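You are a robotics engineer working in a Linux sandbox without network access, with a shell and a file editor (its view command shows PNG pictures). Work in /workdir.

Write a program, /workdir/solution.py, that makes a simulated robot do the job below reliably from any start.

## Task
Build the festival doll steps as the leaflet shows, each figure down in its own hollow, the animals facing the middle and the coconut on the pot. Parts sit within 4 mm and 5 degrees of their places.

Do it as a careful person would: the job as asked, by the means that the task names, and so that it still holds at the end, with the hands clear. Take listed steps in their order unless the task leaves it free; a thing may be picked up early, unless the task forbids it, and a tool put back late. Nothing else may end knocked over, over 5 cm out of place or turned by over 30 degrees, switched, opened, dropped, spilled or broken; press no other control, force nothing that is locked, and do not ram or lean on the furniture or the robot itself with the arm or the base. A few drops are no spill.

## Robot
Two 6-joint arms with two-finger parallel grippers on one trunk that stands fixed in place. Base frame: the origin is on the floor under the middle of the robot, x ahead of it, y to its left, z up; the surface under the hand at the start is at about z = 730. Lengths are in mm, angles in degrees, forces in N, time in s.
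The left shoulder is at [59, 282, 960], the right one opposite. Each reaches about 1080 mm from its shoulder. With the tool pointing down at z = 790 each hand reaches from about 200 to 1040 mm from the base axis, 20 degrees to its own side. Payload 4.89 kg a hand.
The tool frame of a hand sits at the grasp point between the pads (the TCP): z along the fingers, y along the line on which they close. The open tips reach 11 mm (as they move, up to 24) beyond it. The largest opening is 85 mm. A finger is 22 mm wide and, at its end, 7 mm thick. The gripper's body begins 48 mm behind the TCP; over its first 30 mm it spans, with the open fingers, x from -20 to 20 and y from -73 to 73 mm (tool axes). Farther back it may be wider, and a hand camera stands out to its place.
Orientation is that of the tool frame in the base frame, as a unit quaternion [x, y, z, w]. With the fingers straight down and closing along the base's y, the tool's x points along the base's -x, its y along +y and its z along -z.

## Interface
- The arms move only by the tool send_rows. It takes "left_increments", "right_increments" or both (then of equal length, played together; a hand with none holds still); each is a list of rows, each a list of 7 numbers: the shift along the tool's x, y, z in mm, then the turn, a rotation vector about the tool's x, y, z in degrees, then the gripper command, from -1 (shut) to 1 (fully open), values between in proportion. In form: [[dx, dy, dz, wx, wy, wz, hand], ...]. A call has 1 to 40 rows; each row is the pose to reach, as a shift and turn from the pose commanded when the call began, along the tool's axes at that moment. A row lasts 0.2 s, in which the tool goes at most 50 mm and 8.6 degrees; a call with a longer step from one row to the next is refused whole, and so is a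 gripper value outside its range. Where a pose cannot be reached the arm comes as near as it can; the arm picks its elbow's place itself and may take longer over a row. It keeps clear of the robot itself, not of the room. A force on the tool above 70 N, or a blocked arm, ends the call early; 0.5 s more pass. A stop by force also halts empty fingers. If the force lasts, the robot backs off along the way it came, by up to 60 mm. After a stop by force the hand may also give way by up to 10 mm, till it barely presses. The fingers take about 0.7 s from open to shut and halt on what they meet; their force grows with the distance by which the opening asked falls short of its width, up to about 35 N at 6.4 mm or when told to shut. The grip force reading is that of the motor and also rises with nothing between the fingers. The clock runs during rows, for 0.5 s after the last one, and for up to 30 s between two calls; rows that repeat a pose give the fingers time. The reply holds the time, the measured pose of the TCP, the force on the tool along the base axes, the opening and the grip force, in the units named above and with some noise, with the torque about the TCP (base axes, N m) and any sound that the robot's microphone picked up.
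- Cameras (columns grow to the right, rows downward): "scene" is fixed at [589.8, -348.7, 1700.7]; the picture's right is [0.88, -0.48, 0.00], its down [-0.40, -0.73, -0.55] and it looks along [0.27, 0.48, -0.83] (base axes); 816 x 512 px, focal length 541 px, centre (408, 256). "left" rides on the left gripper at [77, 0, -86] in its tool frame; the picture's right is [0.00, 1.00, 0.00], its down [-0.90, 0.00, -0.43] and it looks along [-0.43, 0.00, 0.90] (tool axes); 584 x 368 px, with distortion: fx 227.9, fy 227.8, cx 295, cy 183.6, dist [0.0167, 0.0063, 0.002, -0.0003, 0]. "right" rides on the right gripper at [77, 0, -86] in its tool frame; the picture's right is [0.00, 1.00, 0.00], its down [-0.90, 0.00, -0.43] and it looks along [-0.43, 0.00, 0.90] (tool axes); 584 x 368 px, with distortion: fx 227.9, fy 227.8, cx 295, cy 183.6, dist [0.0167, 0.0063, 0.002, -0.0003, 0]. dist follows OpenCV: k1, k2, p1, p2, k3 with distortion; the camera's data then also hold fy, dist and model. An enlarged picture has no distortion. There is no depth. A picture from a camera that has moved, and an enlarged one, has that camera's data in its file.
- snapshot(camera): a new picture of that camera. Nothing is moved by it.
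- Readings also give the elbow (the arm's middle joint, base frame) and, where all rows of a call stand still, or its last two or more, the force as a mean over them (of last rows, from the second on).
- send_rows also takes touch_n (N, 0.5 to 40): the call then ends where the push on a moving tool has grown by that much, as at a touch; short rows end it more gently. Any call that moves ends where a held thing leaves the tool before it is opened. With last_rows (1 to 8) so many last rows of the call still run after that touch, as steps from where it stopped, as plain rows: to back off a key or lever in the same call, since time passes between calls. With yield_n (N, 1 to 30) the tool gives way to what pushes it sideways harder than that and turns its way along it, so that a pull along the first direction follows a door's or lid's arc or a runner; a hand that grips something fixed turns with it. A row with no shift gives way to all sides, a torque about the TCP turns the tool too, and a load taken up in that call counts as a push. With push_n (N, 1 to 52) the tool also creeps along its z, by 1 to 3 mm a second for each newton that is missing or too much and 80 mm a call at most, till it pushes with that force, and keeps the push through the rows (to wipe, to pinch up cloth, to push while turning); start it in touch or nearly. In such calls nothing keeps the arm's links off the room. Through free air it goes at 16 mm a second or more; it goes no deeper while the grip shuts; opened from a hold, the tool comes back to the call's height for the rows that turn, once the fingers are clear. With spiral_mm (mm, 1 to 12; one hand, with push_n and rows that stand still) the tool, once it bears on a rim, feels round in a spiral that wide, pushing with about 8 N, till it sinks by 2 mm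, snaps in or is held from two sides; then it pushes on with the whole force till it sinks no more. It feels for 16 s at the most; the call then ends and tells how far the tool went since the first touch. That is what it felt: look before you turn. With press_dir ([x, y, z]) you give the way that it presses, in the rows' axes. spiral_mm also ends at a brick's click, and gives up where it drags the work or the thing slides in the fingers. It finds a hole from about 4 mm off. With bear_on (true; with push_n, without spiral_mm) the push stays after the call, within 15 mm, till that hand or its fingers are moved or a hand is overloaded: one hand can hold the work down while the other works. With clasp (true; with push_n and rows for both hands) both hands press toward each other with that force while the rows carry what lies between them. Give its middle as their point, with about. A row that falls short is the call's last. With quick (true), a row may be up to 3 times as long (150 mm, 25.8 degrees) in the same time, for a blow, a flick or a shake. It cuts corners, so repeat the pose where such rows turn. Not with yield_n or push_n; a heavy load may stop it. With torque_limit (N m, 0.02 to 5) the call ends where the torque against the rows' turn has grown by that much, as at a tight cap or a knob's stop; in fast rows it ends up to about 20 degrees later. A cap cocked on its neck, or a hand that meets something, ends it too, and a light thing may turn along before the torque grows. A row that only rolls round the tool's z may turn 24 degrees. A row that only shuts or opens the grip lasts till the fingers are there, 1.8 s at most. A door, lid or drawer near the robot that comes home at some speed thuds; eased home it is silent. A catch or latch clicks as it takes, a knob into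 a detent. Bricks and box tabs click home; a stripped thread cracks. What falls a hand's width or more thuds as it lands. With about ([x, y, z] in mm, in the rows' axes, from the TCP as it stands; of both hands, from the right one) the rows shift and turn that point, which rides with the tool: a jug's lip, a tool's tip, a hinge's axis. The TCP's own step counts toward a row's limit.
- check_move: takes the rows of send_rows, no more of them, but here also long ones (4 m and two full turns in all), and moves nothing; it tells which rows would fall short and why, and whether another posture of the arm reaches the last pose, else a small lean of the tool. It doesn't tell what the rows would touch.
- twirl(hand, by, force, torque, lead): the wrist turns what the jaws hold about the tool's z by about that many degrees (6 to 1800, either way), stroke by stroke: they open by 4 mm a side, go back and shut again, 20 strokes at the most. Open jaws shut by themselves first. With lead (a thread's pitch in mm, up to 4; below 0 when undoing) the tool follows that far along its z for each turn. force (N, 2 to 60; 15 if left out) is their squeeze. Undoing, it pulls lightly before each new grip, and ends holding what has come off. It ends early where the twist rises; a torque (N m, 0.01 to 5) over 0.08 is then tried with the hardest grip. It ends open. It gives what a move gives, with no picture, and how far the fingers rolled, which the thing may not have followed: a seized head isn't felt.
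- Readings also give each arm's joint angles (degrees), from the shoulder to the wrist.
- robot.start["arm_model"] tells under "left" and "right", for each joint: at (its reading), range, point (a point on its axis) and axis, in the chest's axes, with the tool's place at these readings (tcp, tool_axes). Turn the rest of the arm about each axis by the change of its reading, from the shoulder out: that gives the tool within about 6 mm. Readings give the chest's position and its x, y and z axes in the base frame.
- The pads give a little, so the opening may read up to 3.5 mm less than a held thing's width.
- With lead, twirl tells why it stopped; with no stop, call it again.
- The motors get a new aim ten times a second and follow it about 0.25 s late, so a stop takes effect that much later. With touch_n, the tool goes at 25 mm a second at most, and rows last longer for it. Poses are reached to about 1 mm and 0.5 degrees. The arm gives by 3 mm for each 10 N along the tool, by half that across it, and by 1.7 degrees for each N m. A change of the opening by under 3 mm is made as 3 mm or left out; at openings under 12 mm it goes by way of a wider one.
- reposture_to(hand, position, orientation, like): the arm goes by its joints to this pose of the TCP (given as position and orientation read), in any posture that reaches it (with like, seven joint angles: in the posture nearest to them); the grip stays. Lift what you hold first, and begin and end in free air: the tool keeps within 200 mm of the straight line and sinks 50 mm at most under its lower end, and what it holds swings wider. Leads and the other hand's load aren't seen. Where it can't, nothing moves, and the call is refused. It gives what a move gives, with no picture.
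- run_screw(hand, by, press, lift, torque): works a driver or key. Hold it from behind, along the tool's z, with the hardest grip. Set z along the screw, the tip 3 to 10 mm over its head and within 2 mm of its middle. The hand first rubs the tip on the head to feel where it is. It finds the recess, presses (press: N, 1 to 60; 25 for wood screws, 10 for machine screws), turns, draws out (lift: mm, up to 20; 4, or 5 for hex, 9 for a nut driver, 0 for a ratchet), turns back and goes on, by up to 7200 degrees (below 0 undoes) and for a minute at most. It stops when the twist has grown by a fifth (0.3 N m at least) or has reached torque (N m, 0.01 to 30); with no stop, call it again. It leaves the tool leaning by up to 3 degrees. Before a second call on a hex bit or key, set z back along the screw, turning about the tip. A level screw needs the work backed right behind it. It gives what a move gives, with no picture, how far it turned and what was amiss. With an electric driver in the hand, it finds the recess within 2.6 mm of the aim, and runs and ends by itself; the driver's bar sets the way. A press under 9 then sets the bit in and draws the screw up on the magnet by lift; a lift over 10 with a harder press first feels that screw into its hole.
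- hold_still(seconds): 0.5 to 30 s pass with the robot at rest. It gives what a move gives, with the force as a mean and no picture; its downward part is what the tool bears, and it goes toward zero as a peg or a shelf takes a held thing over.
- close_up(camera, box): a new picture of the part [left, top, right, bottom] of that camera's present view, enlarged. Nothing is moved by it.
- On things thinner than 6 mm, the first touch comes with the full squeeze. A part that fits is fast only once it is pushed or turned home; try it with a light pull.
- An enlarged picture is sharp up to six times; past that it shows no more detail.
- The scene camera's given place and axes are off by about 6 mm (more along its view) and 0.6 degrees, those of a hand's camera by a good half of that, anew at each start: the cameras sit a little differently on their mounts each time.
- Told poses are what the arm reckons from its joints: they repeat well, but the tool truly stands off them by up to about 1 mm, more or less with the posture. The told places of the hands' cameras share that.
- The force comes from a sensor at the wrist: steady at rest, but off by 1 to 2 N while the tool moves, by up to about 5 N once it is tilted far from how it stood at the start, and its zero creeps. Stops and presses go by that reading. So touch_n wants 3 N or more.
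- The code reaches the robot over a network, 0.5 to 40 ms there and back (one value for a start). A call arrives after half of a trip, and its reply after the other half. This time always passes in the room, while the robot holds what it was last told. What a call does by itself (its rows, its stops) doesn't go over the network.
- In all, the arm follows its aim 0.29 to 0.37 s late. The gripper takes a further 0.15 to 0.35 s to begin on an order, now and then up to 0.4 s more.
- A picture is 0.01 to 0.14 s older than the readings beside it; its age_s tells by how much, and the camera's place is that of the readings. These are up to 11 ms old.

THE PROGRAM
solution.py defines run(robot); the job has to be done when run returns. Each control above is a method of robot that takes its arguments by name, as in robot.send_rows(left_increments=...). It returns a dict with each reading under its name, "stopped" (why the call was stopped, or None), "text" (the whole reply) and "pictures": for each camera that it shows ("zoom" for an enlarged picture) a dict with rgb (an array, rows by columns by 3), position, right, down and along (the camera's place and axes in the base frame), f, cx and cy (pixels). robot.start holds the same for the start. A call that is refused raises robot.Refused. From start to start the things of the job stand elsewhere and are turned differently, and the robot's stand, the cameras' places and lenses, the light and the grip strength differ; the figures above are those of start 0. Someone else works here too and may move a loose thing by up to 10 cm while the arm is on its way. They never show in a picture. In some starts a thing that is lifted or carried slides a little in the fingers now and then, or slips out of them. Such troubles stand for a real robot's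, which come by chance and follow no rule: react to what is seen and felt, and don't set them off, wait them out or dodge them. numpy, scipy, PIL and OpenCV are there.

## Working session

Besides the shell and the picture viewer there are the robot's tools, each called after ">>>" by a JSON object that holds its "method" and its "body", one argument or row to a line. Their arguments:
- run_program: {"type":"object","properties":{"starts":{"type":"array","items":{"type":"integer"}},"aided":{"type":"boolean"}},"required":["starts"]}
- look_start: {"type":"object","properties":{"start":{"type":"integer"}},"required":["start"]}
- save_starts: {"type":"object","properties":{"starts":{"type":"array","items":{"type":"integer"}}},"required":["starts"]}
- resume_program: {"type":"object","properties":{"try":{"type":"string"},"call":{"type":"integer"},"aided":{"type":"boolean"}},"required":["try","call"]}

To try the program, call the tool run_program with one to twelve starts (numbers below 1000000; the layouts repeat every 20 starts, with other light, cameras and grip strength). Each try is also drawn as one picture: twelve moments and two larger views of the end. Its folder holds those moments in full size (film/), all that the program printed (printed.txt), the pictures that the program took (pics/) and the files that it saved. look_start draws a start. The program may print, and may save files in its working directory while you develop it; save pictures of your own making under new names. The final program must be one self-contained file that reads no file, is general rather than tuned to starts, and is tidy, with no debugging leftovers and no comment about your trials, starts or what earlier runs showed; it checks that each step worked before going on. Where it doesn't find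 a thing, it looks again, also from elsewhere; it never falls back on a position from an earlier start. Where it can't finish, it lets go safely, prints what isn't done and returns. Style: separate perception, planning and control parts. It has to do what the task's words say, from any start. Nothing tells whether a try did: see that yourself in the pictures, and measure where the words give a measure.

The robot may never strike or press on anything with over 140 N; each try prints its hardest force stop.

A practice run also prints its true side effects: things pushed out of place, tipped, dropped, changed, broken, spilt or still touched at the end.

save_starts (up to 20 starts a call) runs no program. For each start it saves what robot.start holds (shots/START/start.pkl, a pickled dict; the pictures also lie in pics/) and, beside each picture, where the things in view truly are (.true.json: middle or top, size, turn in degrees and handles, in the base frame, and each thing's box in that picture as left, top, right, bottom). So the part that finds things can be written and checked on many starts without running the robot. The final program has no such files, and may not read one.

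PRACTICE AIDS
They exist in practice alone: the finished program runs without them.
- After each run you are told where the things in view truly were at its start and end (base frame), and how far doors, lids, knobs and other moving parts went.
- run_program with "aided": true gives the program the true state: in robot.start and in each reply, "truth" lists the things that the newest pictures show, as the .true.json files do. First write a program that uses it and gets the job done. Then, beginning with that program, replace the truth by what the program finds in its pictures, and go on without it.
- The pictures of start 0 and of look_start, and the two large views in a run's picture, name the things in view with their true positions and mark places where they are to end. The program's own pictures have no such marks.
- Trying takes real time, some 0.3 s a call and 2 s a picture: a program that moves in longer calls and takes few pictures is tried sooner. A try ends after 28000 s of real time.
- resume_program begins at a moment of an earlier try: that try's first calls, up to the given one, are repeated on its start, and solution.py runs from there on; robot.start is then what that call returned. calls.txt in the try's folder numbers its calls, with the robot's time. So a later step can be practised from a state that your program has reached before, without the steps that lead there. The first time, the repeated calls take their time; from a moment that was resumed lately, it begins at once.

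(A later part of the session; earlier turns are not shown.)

```bash
cd /workdir; cat src/a_geometry.py src/c_body.py
```

```text
"""Builds the festival doll steps with a two-armed robot.

The file has five parts: geometry, the models of the things, perception,
planning and control, followed by the job itself. Lengths are in mm, angles in
degrees, poses are 4 x 4 matrices in the robot's base frame.
"""
import collections
import contextlib
import functools
import itertools
from dataclasses import dataclass, field, replace

import cv2
import numpy as np
from scipy.spatial import ConvexHull
from scipy.spatial.transform import Rotation

# =============================================================================
# Geometry
# =============================================================================

X, Y, Z = np.eye(3)


def unit(v):
    v = np.asarray(v, float)
    return v / np.maximum(np.linalg.norm(v, axis=-1, keepdims=True), 1e-12)


def dot(a, b):
    return np.einsum("...k,...k->...", a, b)


def off_line(point, a, b):
    """The distance of a point from the stretch between a and b."""
    share = np.clip(dot(point - a, b - a) / (dot(b - a, b - a) + 1e-9), 0, 1)
    off = a + share[..., None] * (b - a) - point
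    return np.sqrt(dot(off, off))


def frame(rotation=None, origin=(0, 0, 0)):
    pose = np.eye(4)
    if rotation is not None:
        pose[:3, :3] = rotation
    pose[:3, 3] = origin
    return pose


def shift(x=0.0, y=0.0, z=0.0):
    return frame(None, (x, y, z))


def turn(axis, degrees):
    return frame(cv2.Rodrigues(np.radians(degrees) * np.asarray(axis, float))[0])


def twist(step):
    """The pose for a shift and a rotation vector, given as six numbers."""
    return frame(cv2.Rodrigues(np.radians(np.asarray(step[3:6], float)))[0], step[:3])


def untwist(pose):
    return np.r_[pose[:3, 3], Rotation.from_matrix(pose[:3, :3]).as_rotvec(degrees=True)]


def inverse(pose):
    return frame(pose[:3, :3].T, -pose[:3, :3].T @ pose[:3, 3])


def carry(pose, points):
    return np.asarray(points, float) @ pose[:3, :3].T + pose[:3, 3]


def apart(a, b):
    """The distance and the angle between two poses."""
    cosine = (np.sum(a[:3, :3] * b[:3, :3]) - 1) / 2
    return np.linalg.norm(a[:3, 3] - b[:3, 3]), np.degrees(np.arccos(np.clip(cosine, -1, 1)))


def between(a, b, share):
    return a @ twist(share * untwist(inverse(a) @ b))


def heading(pose):
    return np.degrees(np.arctan2(pose[1, 0], pose[0, 0]))


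def lean(pose):
    return np.degrees(np.arccos(np.clip(pose[2, 2], -1, 1)))


def wrap(degrees):
    return (degrees + 180.0) % 360.0 - 180.0


def box(x0, x1, y0, y1, z0, z1):
    return np.array(list(itertools.product((x0, x1), (y0, y1), (z0, z1))), float)


def prism(outline, width, middle=0.0):
    """An outline in x and z, drawn out along y."""
    return np.array([(x, middle + s * width / 2, z) for x, z in outline for s in (-1, 1)], float)


def circle(x, y, radius, corners=24):
    a = np.arange(corners) * 2 * np.pi / corners
    return np.c_[x + radius * np.cos(a), y + radius * np.sin(a)]


def lathe(profile, corners=24):
    """A profile of (radius, height) turned about z."""
    return np.vstack([np.c_[circle(0, 0, r, corners), np.full(corners, z)] for r, z in profile])


def level(outline, z):
    return np.c_[np.asarray(outline, float), np.full(len(outline), z)]


def rectangle(x, y, dx, dy):
    return [(x - dx / 2, y - dy / 2), (x + dx / 2, y - dy / 2), (x + dx / 2, y + dy / 2), (x - dx / 2, y + dy / 2)]


def along(a, b, spacing):
    count = max(1, int(round(np.linalg.norm(b - a) / spacing)))
    return a + (b - a) * ((np.arange(count) + 0.5) / count)[:, None]


def grid(middle, first, second, step):
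    """Points about the middle, out to the two given vectors either way."""
    a, b = (np.linspace(-1, 1, 2 * int(round(np.linalg.norm(v) / step)) + 1) for v in (first, second))
    return (middle + a[:, None, None] * first + b[:, None] * second).reshape(-1, 3)


def spiral(count):
    """Directions spread evenly over the sphere."""
    z, angle = (2 * np.arange(count) + 1) / count - 1, np.arange(count) * np.pi * (3 - np.sqrt(5))
    return np.c_[np.sqrt(1 - z * z) * np.cos(angle), np.sqrt(1 - z * z) * np.sin(angle), z]


class Solids:
    """A union of convex solids, each given by its corner points."""

    def __init__(self, pieces):
        self.hulls = [ConvexHull(points) for points in pieces]
        planes = [h.equations[np.unique(h.equations.round(3) + 0.0, axis=0, return_index=True)[1]] for h in self.hulls]
        self.first = np.cumsum([0] + [len(p) for p in planes[:-1]])
        self.planes = np.vstack(planes).astype(np.float32)
        self.corners = np.vstack([h.points[h.vertices] for h in self.hulls])
        self.low, self.high = self.corners.min(0), self.corners.max(0)
        self.middle = (self.low + self.high) / 2
        self.extent = (self.high - self.low) / 2
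        self.radius = np.linalg.norm(self.corners - self.middle, axis=1).max()
        self.balance = np.average([h.points[h.vertices].mean(0) for h in self.hulls], axis=0, weights=[h.volume for h in self.hulls])

    def heights(self, points):
        return np.asarray(points, np.float32) @ self.planes[:, :3].T + self.planes[:, 3]

    def gaps(self, points):
        """How far each point lies outside each solid (never overstated; below 0 inside)."""
        return np.maximum.reduceat(self.heights(points), self.first, axis=1)

    def gap(self, points):
        return self.gaps(points).min(1)

    def hides(self, points, eye, skin=0.2):
        """Whether the line from each point to the eye passes through a solid."""
        hidden = np.zeros(len(points), bool)
        near = off_line(self.middle, eye, points) < self.radius - min(skin, 0)
        if near.any():
            start = self.heights(points[near]) + np.float32(skin)
            slope = self.heights(eye[None]) + np.float32(skin) - start
            cut = -start / np.where(np.abs(slope) < 1e-6, np.float32(1e-6), slope)
            enter = np.maximum.reduceat(np.where(slope <= -1e-6, cut, 0), self.first, axis=1)
            leave = np.minimum.reduceat(np.where(slope > -1e-6, cut, 1), self.first, axis=1)
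            hidden[near] = (np.maximum(enter, 0) < np.minimum(leave, 1)).any(1)
        return hidden

    def edges(self):
        """Each edge as (index of its solid, one end, other end, normals of its two faces)."""
        for index, hull in enumerate(self.hulls):
            normals = hull.equations[:, :3]
            for face, others in enumerate(hull.neighbors):
                for k, other in enumerate(others):
                    if other > face and normals[face] @ normals[other] < 0.9999:
                        a, b = hull.points[np.delete(hull.simplices[face], k)]
                        yield index, a, b, normals[face], normals[other]

    def surface(self, spacing):
        """Evenly spread points on the outside, with their normals and the index of their solid."""
        rng = np.random.default_rng(0)
        found = []
        for index, hull in enumerate(self.hulls):
            triangles = hull.points[hull.simplices]
            area = np.linalg.norm(np.cross(triangles[:, 1] - triangles[:, 0], triangles[:, 2] - triangles[:, 0]), axis=1) / 2
            count = int(np.ceil(area.sum() / spacing ** 2))
            pick = np.searchsorted(np.cumsum(area), (np.arange(count) + 0.5) * area.sum() / count)
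            points = np.einsum("nk,nkd->nd", rng.dirichlet((1, 1, 1), count), triangles[pick])
            found.append(np.c_[points, hull.equations[pick, :3], np.full(count, index)])
        found = np.vstack(found)
        found = found[self.gap(found[:, :3] + 0.1 * found[:, 3:6]) > 0]
        return found[:, :3], found[:, 3:6], found[:, 6].astype(int)


class Shape(Solids):
    """Coloured solids, with points on the edges and faces by which a camera knows them."""

    def __init__(self, pieces, lines=(), paint=None, spacing=1.5, tolerance=0.25):
        super().__init__([points for _, points in pieces])
        self.spacing, self.tolerance = spacing, tolerance
        self.is_thin = self.extent.min() < 5
        colours = np.array([colour for colour, _ in pieces])
        self._sample_edges(colours, lines, spacing)
        self.face_points, self.face_normals, owner = self.surface(1.5 * spacing)
        self.face_colours = colours[owner].astype("U12")
        if paint:
            self.face_colours = paint(self.face_points, self.face_normals, self.face_colours)

    def _sample_edges(self, colours, lines, spacing):
        rows = [np.c_[p, np.tile(np.r_[unit(b - a), n1, n2, index], (len(p), 1))]
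                for index, a, b, n1, n2 in self.edges() for p in [along(a, b, spacing)]]
        rows = np.vstack(rows)
        points, n1, n2, owner = rows[:, :3], rows[:, 6:9], rows[:, 9:12], rows[:, 12].astype(int)
        alike = colours[owner][:, None] == colours[None, :]
        alike[np.arange(len(rows)), owner] = False
        sharp = dot(n1, n2) < np.cos(np.radians(38))
        keep = self.gap(points) > -0.05
        for a, b in ((n1, n2), (n2, n1)):
            onward = unit(b - a * dot(a, b)[:, None])
            below, above = (((self.gaps(points + 0.3 * onward + s * a) < 0) & alike).any(1) for s in (-0.03, 0.03))
            keep &= ~(below & ~above)
        rows = np.c_[rows[:, :12], sharp][keep]
        for line in lines:
            for a, b in zip(line[:-1], line[1:]):
                p = along(a, b, spacing)
                rows = np.vstack([rows, np.c_[p, np.tile(np.r_[unit(b - a), np.zeros(6), 1], (len(p), 1))]])
        self.edge_points, self.edge_tangents = rows[:, :3], rows[:, 3:6]
        self.edge_normals, self.edge_sharp = rows[:, 6:12].reshape(-1, 2, 3), rows[:, 12] > 0

    def seen_edges(self, eye):
        """Indices of the edge points that show from the eye (in the shape's frame), and which are outline."""
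        facing = np.einsum("nkd,nd->nk", self.edge_normals, eye - self.edge_points) > 0
        outline = facing[:, 0] != facing[:, 1]
        index = np.flatnonzero(outline | (self.edge_sharp & (facing.any(1) | ~self.edge_normals.any((1, 2)))))
        index = index[~self.hides(self.edge_points[index], eye)]
        return index, outline[index]


def loop(points):
    return np.vstack([points, points[:1]])



# =============================================================================
# Model of the robot
# =============================================================================

FULL_OPENING = 85.2
CAMERA_ON_TOOL = frame(np.array([[0, 1, 0], [-0.9024, 0, -0.431], [-0.431, 0, 0.9024]]).T, (77, 0, -87))
TOOL_DOWN = turn(Y, 180)


def fingertip(width):
    """How far the finger tips reach beyond the TCP at this opening."""
    return np.sqrt(57.5 ** 2 - (37 - (85.4 - width) / 2) ** 2) - 33.3


@functools.cache
def gripper(width, with_camera=True):
    """The hand at this opening, in the tool frame."""
    y, tip = width / 2, fingertip(width)
    knuckle = np.interp(width, (0, 34, 85), (61, 66, 74))
    pad = box(-11, 11, y, y + 7, tip - 37.5, tip)
    backing = np.vstack([box(-11, 11, y + 6, y + 8, tip - 40, tip - 4), box(-11, 11, y + 6, y + 13, tip - 40, tip - 12)])
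    follower = np.vstack([box(-14, 14, y + 2, y + 14, tip - 52, tip - 38), box(-14, 14, y + 20, y + 32, tip - 56, tip - 44)])
    links = np.vstack([box(-20, 20, y + 2, y + 32, tip - 56, tip - 50), box(-20, 20, 8, knuckle, -85, -60)])
    finger = [pad, backing, follower, links]
    palm = np.vstack([box(-20, 20, -22, 22, -47, -45), lathe([(40, -88), (42, -175)], 12)])
    camera = [box(60, 99, -14, 14, -118, -76), box(0, 62, -14, 14, -125, -100), box(-56, -30, -22, 22, -125, -75)]
    return Solids(finger + [part * (1, -1, 1) for part in finger] + [palm] + (camera if with_camera else []))


@functools.cache
def gripper_points(width):
    solids = gripper(width)
    fine, coarse = solids.surface(8)[0], solids.surface(16)[0]
    rims = np.vstack([along(a, b, 6 if index < 8 else 18) for index, a, b, _, _ in solids.edges()])
    rims = rims[solids.gap(rims) > -0.1]
    return np.vstack([fine[fine[:, 2] > -30], coarse[coarse[:, 2] <= -30], rims, np.unique(solids.corners, axis=0)])


class Arm:
    """Kinematics of one arm, in the elbow-up posture. Its six joint angles come in rows."""

    UPPER, FORE, SIDEWAYS, WRIST, HAND = 425.0, 392.2, 134.0, 100.0, 242.0
    LOWEST = np.array([-100, -60, 9, -55, 18, -171])
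    HIGHEST = np.array([100, 100, 145, 255, 162, 171])

    def __init__(self, name):
        self.name = name
        self.side = 1 if name == "left" else -1
        self.shoulder = np.array([60.0, 420.0 * self.side, 960.0])

    def _chain(self, joints):
        swing, lift, elbow, pitch, bend, roll = np.radians(np.atleast_2d(joints)).T[..., None]
        out = X * np.cos(swing) - self.side * Y * np.sin(swing)
        inward = -self.side * np.cross(Z, out)

        def ray(angle):
            return out * np.sin(angle) + Z * np.cos(angle)

        at_elbow = self.shoulder + 7 * inward + self.UPPER * ray(lift)
        at_wrist = at_elbow + self.FORE * ray(lift + elbow)
        at_bend = at_wrist + (self.SIDEWAYS - 7) * inward
        link = ray(lift + elbow - pitch + np.pi / 2)
        centre = at_bend + self.WRIST * link
        z = -ray(lift + elbow - pitch) * np.sin(bend) + inward * np.cos(bend)
        x = -link * np.cos(roll) + self.side * np.cross(z, link) * np.sin(roll)
        tool = np.tile(np.eye(4), (len(z), 1, 1))
        tool[:, :3] = np.stack([x, np.cross(z, x), z, centre + self.HAND * z], axis=2)
        rods = [(self.shoulder + 138 * inward, at_elbow + 131 * inward, 60), (at_elbow, at_wrist, 45),
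                (at_wrist - 15 * inward, at_bend, 45), (at_bend - 15 * link, centre, 45), (centre - 20 * z, centre + 60 * z, 45)]
        return tool, rods

    def tool(self, joints):
        return self._chain(joints)[0]

    def balls(self, joints):
        """Centres (for each row of angles) and radii of balls that fill the links."""
        centres, radii = [], []
        for a, b, radius in self._chain(joints)[1]:
            for share in np.linspace(0, 1, int(np.linalg.norm(b[0] - a[0]) / 40) + 2):
                centres.append(a + share * (b - a))
                radii.append(radius + 3)
        return np.stack(centres, axis=1), np.array(radii, float)

    def solids(self, joints):
        knob = ball(0, 0, 0, 1.05)[::2]
        return Solids([np.vstack([a + radius * knob, b + radius * knob]) for a, b, radius in self._chain(joints)[1]])

    def solve(self, poses):
        """Joint angles for tool poses, and which of the poses can be reached."""
        poses = np.reshape(poses, (-1, 4, 4))
        x, z = poses[:, :3, 0], poses[:, :3, 2]
        centre = poses[:, :3, 3] - self.HAND * z - self.shoulder
        radius = np.maximum(np.hypot(centre[:, 0], centre[:, 1]), self.SIDEWAYS)
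        yaw = np.arctan2(centre[:, 1], centre[:, 0]) + self.side * np.arcsin(self.SIDEWAYS / radius)
        out = np.c_[np.cos(yaw), np.sin(yaw), 0 * yaw]
        across = np.cross(Z, out)
        link = unit(np.cross(z, across))
        ahead, up = dot(centre - self.WRIST * link, out), (centre - self.WRIST * link)[:, 2]
        elbow = np.arccos(np.clip((ahead ** 2 + up ** 2 - self.UPPER ** 2 - self.FORE ** 2) / (2 * self.UPPER * self.FORE), -1, 1))
        lift = np.arctan2(ahead, up) - np.arctan2(self.FORE * np.sin(elbow), self.UPPER + self.FORE * np.cos(elbow))
        pitch = lift + elbow + np.pi / 2 - np.arctan2(dot(link, out), link[:, 2])
        bend = np.arccos(np.clip(-self.side * dot(z, across), -1, 1))
        roll = self.side * np.arctan2(dot(np.cross(link, x), z), -dot(link, x))
        joints = np.degrees(np.c_[-self.side * yaw, lift, elbow, pitch, bend, roll])
        joints[:, 3] = wrap(joints[:, 3] - 100) + 100
        return joints, ((joints > self.LOWEST) & (joints < self.HIGHEST)).all(1)

    def strain(self, joints):
        """A cost that grows toward the end of the arm's reach and the limits of its wrist."""
        return (np.maximum(30 - joints[:, 2], 0) / 8) ** 2 + (np.maximum(np.abs(joints[:, 4] - 90) - 50, 0) / 12) ** 2 \
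            + (np.maximum(np.abs(joints[:, 5]) - 150, 0) / 12) ** 2
```

```bash
cd /workdir; cat src/d_vision.py
```

```text
# =============================================================================
# Perception: laying the models onto pictures
# =============================================================================

# Each colour is a stretch in the plane of log(red / green) and log(blue / green), with its
# width, and a range of log brightness.
COLOURS = {
    "beige": ((0.05, -0.15), (0.10, -0.21), 0.07, (-0.8, 1)),
    "pale": ((0.20, -0.31), (0.34, -0.46), 0.07, (-1.2, 1)),
    "wood": ((0.22, -0.32), (0.42, -0.62), 0.08, (-2, 1)),
    "brown": ((0.26, -0.24), (0.45, -0.38), 0.07, (-2, -0.5)),
    "gold": ((0.15, -0.68), (0.42, -0.95), 0.15, (-2, 1)),
    "yellow": ((0.12, -0.58), (0.25, -1.20), 0.12, (-1.4, 1)),
    "orange": ((0.40, -0.48), (0.65, -0.80), 0.15, (-1.2, 1)),
    "red": ((0.55, -0.10), (1.60, -0.23), 0.14, (-2, 1)),
    "green": ((-0.30, -0.40), (-0.95, -0.90), 0.17, (-2, 1)),
    "teal": ((-0.35, 0.02), (-1.10, 0.08), 0.10, (-2, 1)),
    "blue": ((-0.15, 0.30), (-0.60, 0.65), 0.14, (-2, 1)),
    "purple": ((0.22, 0.28), (0.50, 0.85), 0.14, (-2, 1)),
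    "grey": ((0.00, 0.06), (0.10, -0.06), 0.07, (-1.7, -0.25)),
    "white": ((0.00, 0.00), (0.04, -0.08), 0.06, (-0.7, 1)),
    "pink": ((0.22, -0.03), (0.45, -0.03), 0.08, (-1.2, 1)),
    "dark": ((0.00, 0.00), (0.00, -0.02), 0.10, (-3, -0.3)),
}
BASE_TINT = np.array([1.37, 1.0, 0.60])
DIRECTIONS = 8
FACES, HALO, EDGES = 44, 20, 72
SIGHTS = spiral(160)


class View:
    """A picture, the place of its camera and the parts of the robot that may stand in its way."""

    def __init__(self, camera, picture, correction, gains, robot_parts):
        u, _, v = np.linalg.svd(np.array([picture["right"], picture["down"], picture["along"]]).T)
        self.camera = camera
        self.told = frame(u @ v, picture["position"])
        self.pose = self.told @ correction
        self.focal, self.centre = picture["f"], np.array([picture["cx"], picture["cy"]]) - 0.5
        self.rgb = np.asarray(picture["rgb"], np.uint8)
        self.size = np.array(self.rgb.shape[1::-1])
        self.robot_parts = robot_parts
        self.smooth = cv2.GaussianBlur(self.rgb * np.asarray(gains, np.float32), (0, 0), 0.8)
        self.smooth /= np.percentile(self.smooth[::4, ::4].max(2), 90) + 1
        self.tones = np.log(self.smooth + np.float32(0.3))
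        self.fresh, self.atlases = 1, {}

    @property
    def eye(self):
        return self.pose[:3, 3]

    def project(self, points, pose=None):
        local = carry(inverse(self.pose if pose is None else pose), points)
        return self.centre + self.focal * local[..., :2] / np.maximum(local[..., 2:], 1.0)

    def scale(self, points):
        """Pixels to the mm at these points."""
        return self.focal / np.maximum((points - self.eye) @ self.pose[:3, 2], 1.0)

    def gradients(self, points, normals):
        """How fast the points' pixels move along the normals as the points shift."""
        inward = -dot(normals, self.project(points) - self.centre) / self.focal
        return self.scale(points)[:, None] * np.c_[normals, inward] @ self.pose[:3, :3].T

    def shows(self, points, others=()):
        pixels = self.project(points)
        shown = ((pixels > 3) & (pixels < self.size - 4)).all(1)
        parts = [*self.robot_parts, *others]
        if shown.any() and parts:
            middles = np.array([pose[:3, :3] @ solids.middle + pose[:3, 3] for solids, pose in parts])
            low, high = points[shown].min(0), points[shown].max(0)
            misses = off_line(middles, self.eye, (low + high) / 2) - np.linalg.norm(high - low) / 2
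            for k, (solids, pose) in enumerate(parts):
                if misses[k] < solids.radius:
                    local, skin = inverse(pose), -1.0 if k < len(self.robot_parts) else 0.3
                    shown[shown] = ~solids.hides(carry(local, points[shown]), carry(local, self.eye), skin)
        return shown

    def read(self, image, pixels):
        return cv2.remap(image, pixels.astype(np.float32), None, cv2.INTER_LINEAR)

    def colours(self):
        """For each colour, how well each pixel agrees with it, in per cent."""
        red, green, blue = np.log(self.smooth + np.float32(0.08)).transpose(2, 0, 1)
        u, v, light = red - green, blue - green, (red + green + blue) / 3
        maps = []
        for (u0, v0), (u1, v1), width, (darkest, brightest) in COLOURS.values():
            du, dv = u1 - u0, v1 - v0
            share = np.clip(((u - u0) * du + (v - v0) * dv) / (du * du + dv * dv), 0, 1)
            off = ((u - u0 - share * du) ** 2 + (v - v0 - share * dv) ** 2) / width ** 2
            maps.append(100.5 * np.exp(-0.5 * (off + ((light - np.clip(light, darkest, brightest)) / 0.2) ** 2)))
        return np.array(maps, np.uint8)

    def discount(self, parts):
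        """Marks the edges that known things explain, so that searches pass over them."""
        self.fresh, self.atlases = np.ones(self.rgb.shape[:2], np.uint8), {}
        for k, (shape, pose) in enumerate(parts):
            points = carry(pose, shape.edge_points[shape.seen_edges(carry(inverse(pose), self.eye))[0]])
            points = points[self.shows(points, parts[:k] + parts[k + 1:])]
            for (u, v), scale in zip(self.project(points), self.scale(points)):
                cv2.circle(self.fresh, (round(u), round(v)), round(1 + 0.6 * shape.spacing * scale), 0, -1)

    def atlas(self, slack):
        """The colour maps, then maps of the edges of each direction, all forgiving this many pixels."""
        if slack not in self.atlases:
            gx, gy = (cv2.Sobel(self.tones, cv2.CV_32F, *order, scale=0.25) for order in ((1, 0), (0, 1)))
            xx, yy, xy = (gx * gx).sum(2), (gy * gy).sum(2), (gx * gy).sum(2)
            strength = (xx + yy) / (xx + yy + 0.12 ** 2) * self.fresh
            disc = cv2.getStructuringElement(cv2.MORPH_ELLIPSE, (2 * slack - 1, 2 * slack - 1))
            maps = [cv2.blur(colour, (slack | 1, slack | 1)) for colour in self.colours]
            for angle in np.arange(DIRECTIONS) * 2 * np.pi / DIRECTIONS:
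                agree = ((xx - yy) * float(np.cos(angle)) + 2 * xy * float(np.sin(angle))) / (xx + yy + 1e-9)
                edges = cv2.GaussianBlur(cv2.dilate(strength * np.maximum(agree, 0) ** 2, disc), (0, 0), 0.4 * slack)
                maps.append(100 * edges - 50 * cv2.blur(edges, (8 * slack + 1, 8 * slack + 1)))
            stride = (slack + 1) // 2
            atlas = np.array([layer[::stride, ::stride].astype(np.int8) for layer in maps])
            atlas[:, [0, -1]] = atlas[:, :, [0, -1]] = 0
            self.atlases[slack] = atlas, stride
        return self.atlases[slack]

    def edge_offsets(self, pixels, normals, reach):
        """How far along each normal the likeliest edge lies, and how clear it is (0 to 1)."""
        steps = np.arange(-np.ceil(reach.max()) - 1.5, np.ceil(reach.max()) + 1.6, 0.5)
        line = pixels[:, None] + steps[:, None] * normals[:, None]
        sideways = 1.5 * normals[:, None, ::-1] * (1, -1)
        profile = sum(self.read(self.tones, line + k * sideways) for k in (-1, 0, 1)) / 3
        slope = np.linalg.norm(profile[:, 4:] - profile[:, :-4], axis=2)
        before, peak, after = slope[:, :-2], slope[:, 1:-1], slope[:, 2:]
        where = steps[3:-3] + 0.25 * (before - after) / np.minimum(before - 2 * peak + after, -1e-6)
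        crest = (peak >= before) & (peak > after) & (np.abs(where) < reach[:, None])
        clarity = np.where(crest, peak ** 2 / (peak ** 2 + 0.07 ** 2), 0)
        best = (clarity * np.sqrt(peak) * np.exp(-np.minimum((where / reach[:, None]) ** 2, 1))).argmax(1)[:, None]
        return np.take_along_axis(where, best, 1)[:, 0], np.take_along_axis(clarity, best, 1)[:, 0]


@dataclass
class Guess:
    """Shapes that move as one, and how far they may be off along and about the axes of a pivot."""
    parts: list
    pivot: np.ndarray
    spread: tuple
    step: np.ndarray = field(default_factory=lambda: np.zeros(6))

    @property
    def motion(self):
        return self.pivot @ twist(self.step) @ inverse(self.pivot)

    @property
    def pose(self):
        return self.motion @ self.parts[0][1]

    def placed(self):
        return [(shape, self.motion @ pose) for shape, pose in self.parts]


Edges = collections.namedtuple("Edges", "points normals outward found offsets clarity")


def edges_in_view(view, shape, pose, others, reach):
    """The shape's edge points that show, with what the picture has near them, or None."""
    index, _ = shape.seen_edges(carry(inverse(pose), view.eye))
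    index = index[view.shows(carry(pose, shape.edge_points[index]), others)]
    points = carry(pose, shape.edge_points[index])
    pixels = view.project(points)
    run = view.project(points + shape.edge_tangents[index] @ pose[:3, :3].T) - pixels
    broadside = np.linalg.norm(run, axis=1) > 0.25 * view.scale(points)
    index, points, pixels, normals = index[broadside], points[broadside], pixels[broadside], unit(run[broadside, ::-1] * (1, -1))
    if not len(points):
        return None
    offsets, clarity = view.edge_offsets(pixels, normals, np.clip(reach * view.scale(points), 1.5, 30))
    outward = np.sign(dot(view.gradients(points, normals), shape.edge_normals[index].sum(1) @ pose[:3, :3].T))
    return Edges(points, normals, outward, pixels + offsets[:, None] * normals, offsets, clarity)


def leverage(pivot, points, gradients):
    """How the misfits change as the points shift along and turn about the pivot's axes."""
    return np.c_[gradients @ pivot[:3, :3], np.radians(np.cross(points - pivot[:3, 3], gradients) @ pivot[:3, :3])]


def fit(guesses, views, others=(), reaches=(3.0, 1.5, 0.8), loose_cameras=None):
    """Moves the guesses (and loose cameras, given with their spreads) till the edges agree with the pictures.
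    A thin board may look a little swollen or shrunk, so its thickness tells little of its distance."""
    loose_cameras = loose_cameras or {}
    cameras = {name: np.zeros(6) for name in loose_cameras}
    steps = [guess.step for guess in guesses] + list(cameras.values())
    stiffness = np.concatenate([guess.spread for guess in guesses] + list(loose_cameras.values())) ** -2.0
    first_poses = [view.pose for view in views]
    for reach in reaches:
        placed = [(k, part) for k, guess in enumerate(guesses) for part in guess.placed()]
        matches = []
        for view, (k, part) in itertools.product(views, placed):
            if edges := edges_in_view(view, *part, [p for _, p in placed if p is not part] + list(others), reach):
                matches.append((view, k, carry(inverse(guesses[k].motion), edges.points), edges, part[0]))
        for _ in range(4):
            normal, pull = np.diag(stiffness), stiffness * np.concatenate(steps)
            for view, k, points, edges, shape in matches:
                points = carry(guesses[k].motion, points)
                misfit = dot(view.project(points) - edges.found, edges.normals)
                scale, gradients = view.scale(points), view.gradients(points, edges.normals)
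                jacobian = np.zeros((len(points), len(stiffness)))
                jacobian[:, 6 * k:6 * k + 6] = leverage(guesses[k].pivot @ shift(*guesses[k].step[:3]), points, gradients)
                if view.camera in cameras:
                    j = 6 * (len(guesses) + list(cameras).index(view.camera))
                    jacobian[:, j:j + 6] = -leverage(view.pose, points, gradients)
                noise = np.hypot(0.2, shape.tolerance * scale)
                outlier = np.maximum(1.5 * noise, 0.3 * (reach - 0.8) * scale)
                weight = edges.clarity / (1 + (misfit / outlier) ** 2) / noise ** 2 * min(0.25, 40 / len(points))
                swelling = edges.outward[:, None] * np.c_[0.15 * scale, np.full(len(points), 0.4)] * shape.is_thin
                weighted, swollen = weight[:, None] * jacobian, weight[:, None] * swelling
                weighted -= swollen @ np.linalg.solve(np.eye(2) + swelling.T @ swollen, swelling.T @ weighted)
                normal += weighted.T @ jacobian
                pull += weighted.T @ misfit
            for step, change in zip(steps, np.linalg.solve(normal, pull).reshape(-1, 6)):
                step -= change
            for view, pose in zip(views, first_poses):
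                if view.camera in cameras:
                    view.pose = pose @ twist(cameras[view.camera])
    return cameras


def edge_support(shape, pose, views, others=()):
    """The share of the shape's edges that the pictures bear out, along its worst axis, and the length in view."""
    found, total = np.zeros(3), np.full(3, 1e-6)
    for view in views:
        if edges := edges_in_view(view, shape, pose, others, 3 * shape.tolerance):
            slack = np.hypot(0.8, 2 * shape.tolerance * view.scale(edges.points))
            weights = (unit(view.gradients(edges.points, edges.normals)) @ pose[:3, :3]) ** 2
            found += (edges.clarity * np.exp(-0.5 * (edges.offsets / slack) ** 2)) @ weights
            total += weights.sum(0)
    blend = max(0.02, 6 / total.sum())
    return ((found + blend * found.sum()) / (total + blend * total.sum())).min(), total.sum() * shape.spacing


@functools.cache
def channels_of(shape):
    return np.array([list(COLOURS).index(name) for name in shape.face_colours])


def colour_support(shape, pose, views, others=()):
    """The share of the shape's surface in view that has its colour."""
    found, count = 0.0, 0
    for view in views:
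        eye = carry(inverse(pose), view.eye)
        facing = np.cumsum(np.maximum(dot(shape.face_normals, unit(eye - shape.face_points)), 0))
        some = np.searchsorted(facing, (np.arange(2 * FACES) + 0.5) / (2 * FACES) * facing[-1])
        points, channels = carry(pose, shape.face_points[some]), channels_of(shape)[some]
        shown = view.shows(points, others) & ~shape.hides(shape.face_points[some], eye)
        column, row = view.project(points[shown]).round().astype(int).T
        found += np.sqrt(view.colours[channels[shown], row, column] / 100).sum()
        count += shown.sum()
    return found / max(count, 1)


@functools.cache
def stencil(shape, index):
    """What to expect from one side: points on faces, just outside and on edges; the colours of the
    first two sorts, and the directions of the edges."""
    rng = np.random.default_rng(0)
    eye = shape.middle + SIGHTS[index] * (300 + shape.radius)
    channel = channels_of(shape)
    facing = np.maximum(dot(shape.face_normals, unit(eye - shape.face_points)), 0) + 1e-6
    faces = rng.choice(len(facing), 2 * FACES, p=facing / facing.sum())
    faces = faces[np.argsort(shape.hides(shape.face_points[faces], eye), kind="stable")[:FACES]]
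    edges, outline = shape.seen_edges(eye)
    sight = unit(eye - shape.edge_points[edges])
    sideways = np.cross(shape.edge_tangents[edges], sight)
    length = np.linalg.norm(sideways, axis=1)
    rim = rng.choice(len(edges), 2 * HALO, p=length * outline / np.sum(length * outline))
    outward = unit(sideways[rim]) * np.sign(dot(sideways[rim], shape.edge_normals[edges[rim]].sum(1)))[:, None]
    halo = shape.edge_points[edges[rim]] + (2.5 + 0.05 * shape.radius) * outward
    halo = halo[np.argsort(shape.hides(halo - 100 * sight[rim], eye), kind="stable")[:HALO]]
    nearest = np.linalg.norm(np.cross(halo[:, None] - shape.face_points[faces], SIGHTS[index]), axis=2).argmin(1)
    telling = length[:, None] * (unit(sideways) ** 2 + 0.02)
    edges = edges[np.searchsorted(np.cumsum((telling / telling.sum(0)).mean(1)), (np.arange(EDGES) + 0.5) / EDGES)]
    return (np.vstack([shape.face_points[faces], halo, shape.edge_points[edges]]).astype(np.float32),
            np.r_[channel[faces], channel[faces][nearest]].astype(np.int32), shape.edge_tangents[edges].astype(np.float32))


def rate(shape, views, poses, slack):
    """Scores many poses of a shape at once, forgiving `slack` mm."""
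    weights = np.repeat((0.5 / FACES, -0.3 / HALO, 1 / EDGES), (FACES, HALO, EDGES)).astype(np.float32) / 100
    middles = poses[:, :3, :3] @ shape.middle + poses[:, :3, 3]
    total, count = np.zeros((2, len(poses)))
    for view in views:
        pixels, scale = view.project(middles), view.scale(middles)
        share = np.clip(np.minimum(pixels, view.size - pixels).min(1) / np.minimum(shape.radius * scale, 80), 0, 1)
        inside = np.flatnonzero(share > 0.2)
        if not len(inside):
            continue
        wanted = slack * np.median(scale[inside])
        atlas, stride = view.atlas(min((2, 3, 5, 8, 13), key=lambda size: abs(np.log(size / wanted))))
        height, width = atlas.shape[1:]
        focal, (u0, v0) = np.float32(view.focal / stride), np.float32(view.centre / stride + 0.5)
        for some in np.array_split(inside, len(inside) // 2000 + 1):
            local = (inverse(view.pose) @ poses[some]).astype(np.float32)
            rotation, origin = local[:, :3, :3], local[:, :3, 3:]
            sides, which = np.unique(((-(origin * rotation).sum(1) - shape.middle) @ SIGHTS.T).argmax(1), return_inverse=True)
            points, colours, tangents = (np.array(column)[which] for column in zip(*(stencil(shape, int(k)) for k in sides)))
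            x, y, z = (rotation @ points.transpose(0, 2, 1) + origin).transpose(1, 0, 2)
            dx, dy, dz = (rotation @ tangents.transpose(0, 2, 1)).transpose(1, 0, 2)
            x, y = x / np.maximum(z, 1), y / np.maximum(z, 1)
            angle = np.arctan2(dx - x[:, -EDGES:] * dz, y[:, -EDGES:] * dz - dy)
            channel = np.c_[colours, len(COLOURS) + np.rint(angle * np.float32(DIRECTIONS / np.pi)).astype(np.int32) % DIRECTIONS]
            column = np.clip(x * focal + u0, 0, width - 1).astype(np.int32)
            row = np.clip(y * focal + v0, 0, height - 1).astype(np.int32)
            total[some] += share[some] * (atlas.take((channel * height + row) * width + column) @ weights)
            count[some] += share[some]
    return total / np.maximum(count, 1)


def colour_evidence(shape, views, points):
    """How much the pictures show the shape's colours about each of the points."""
    names, shares = np.unique(shape.face_colours, return_counts=True)
    total, count = np.zeros((2, len(points)))
    for view in views:
        size = 2 * round(min(0.4 * shape.radius, 20) * np.median(view.scale(points))) + 1
        evidence = sum(np.sqrt(share * cv2.blur(view.colours[list(COLOURS).index(name)], (size, size)).astype(np.float32))
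                       for name, share in zip(names, (shares / shares.sum()).tolist()))
        inside = view.shows(points)
        column, row = view.project(points[inside]).round().astype(int).T
        total[inside] += evidence[row, column]
        count[inside] += 1
    return total / np.maximum(count, 1)


def best_poses(kind, views, poses, slack, freedom, count, axes=np.eye(3)):
    """Breeds the best few distinct poses from those given. `freedom` weighs shifts along and turns about the axes."""
    shape, rng = kind.shape, np.random.default_rng(0)
    for fineness, kept in ((1, 30), (0.7, 14), (0.5, 7), (0.35, 4), (0.25, 2), (0.2, 1)):
        poses = poses[np.argsort(-rate(shape, views, poses, slack * fineness))[:600 * count]]
        sideways = poses[:, :3, 1] * {1: 1, 2: np.sign(poses[:, :3, 1] @ (0.6, 0.8, 0))[:, None]}.get(kind.fold, 0)
        marks = np.c_[poses[:, :3, :3] @ shape.middle + poses[:, :3, 3], 0.7 * shape.radius * sideways, 25 * poses[:, :3, 2]]
        alive, chosen = np.ones(len(poses), bool), []
        while alive.any() and len(chosen) < kept * count:
            chosen.append(alive.argmax())
            alive &= np.linalg.norm(marks - marks[chosen[-1]], axis=1) > 2.2 * slack
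        poses = np.repeat(poses[chosen], 12 * np.count_nonzero(freedom), axis=0)
        steps = rng.normal(size=(len(poses), 6)) * freedom * rng.uniform(0.2, 0.9, (len(poses), 1)) * slack * fineness
        steps[::len(poses) // len(chosen)] = 0
        middles = poses[:, :3, :3] @ shape.middle + poses[:, :3, 3] + steps[:, :3] @ axes.T
        spins = np.einsum("nij,ni->nj", poses[:, :3, :3], steps[:, 3:] @ axes.T)
        spins /= np.linalg.norm(np.cross(unit(spins)[:, None], np.diag(shape.extent)), axis=(1, 2))[:, None] + 1e-9
        poses[:, :3, :3] = poses[:, :3, :3] @ Rotation.from_rotvec(spins).as_matrix()
        poses[:, :3, 3] = middles - poses[:, :3, :3] @ shape.middle
    return poses[::len(poses) // len(chosen)]
```

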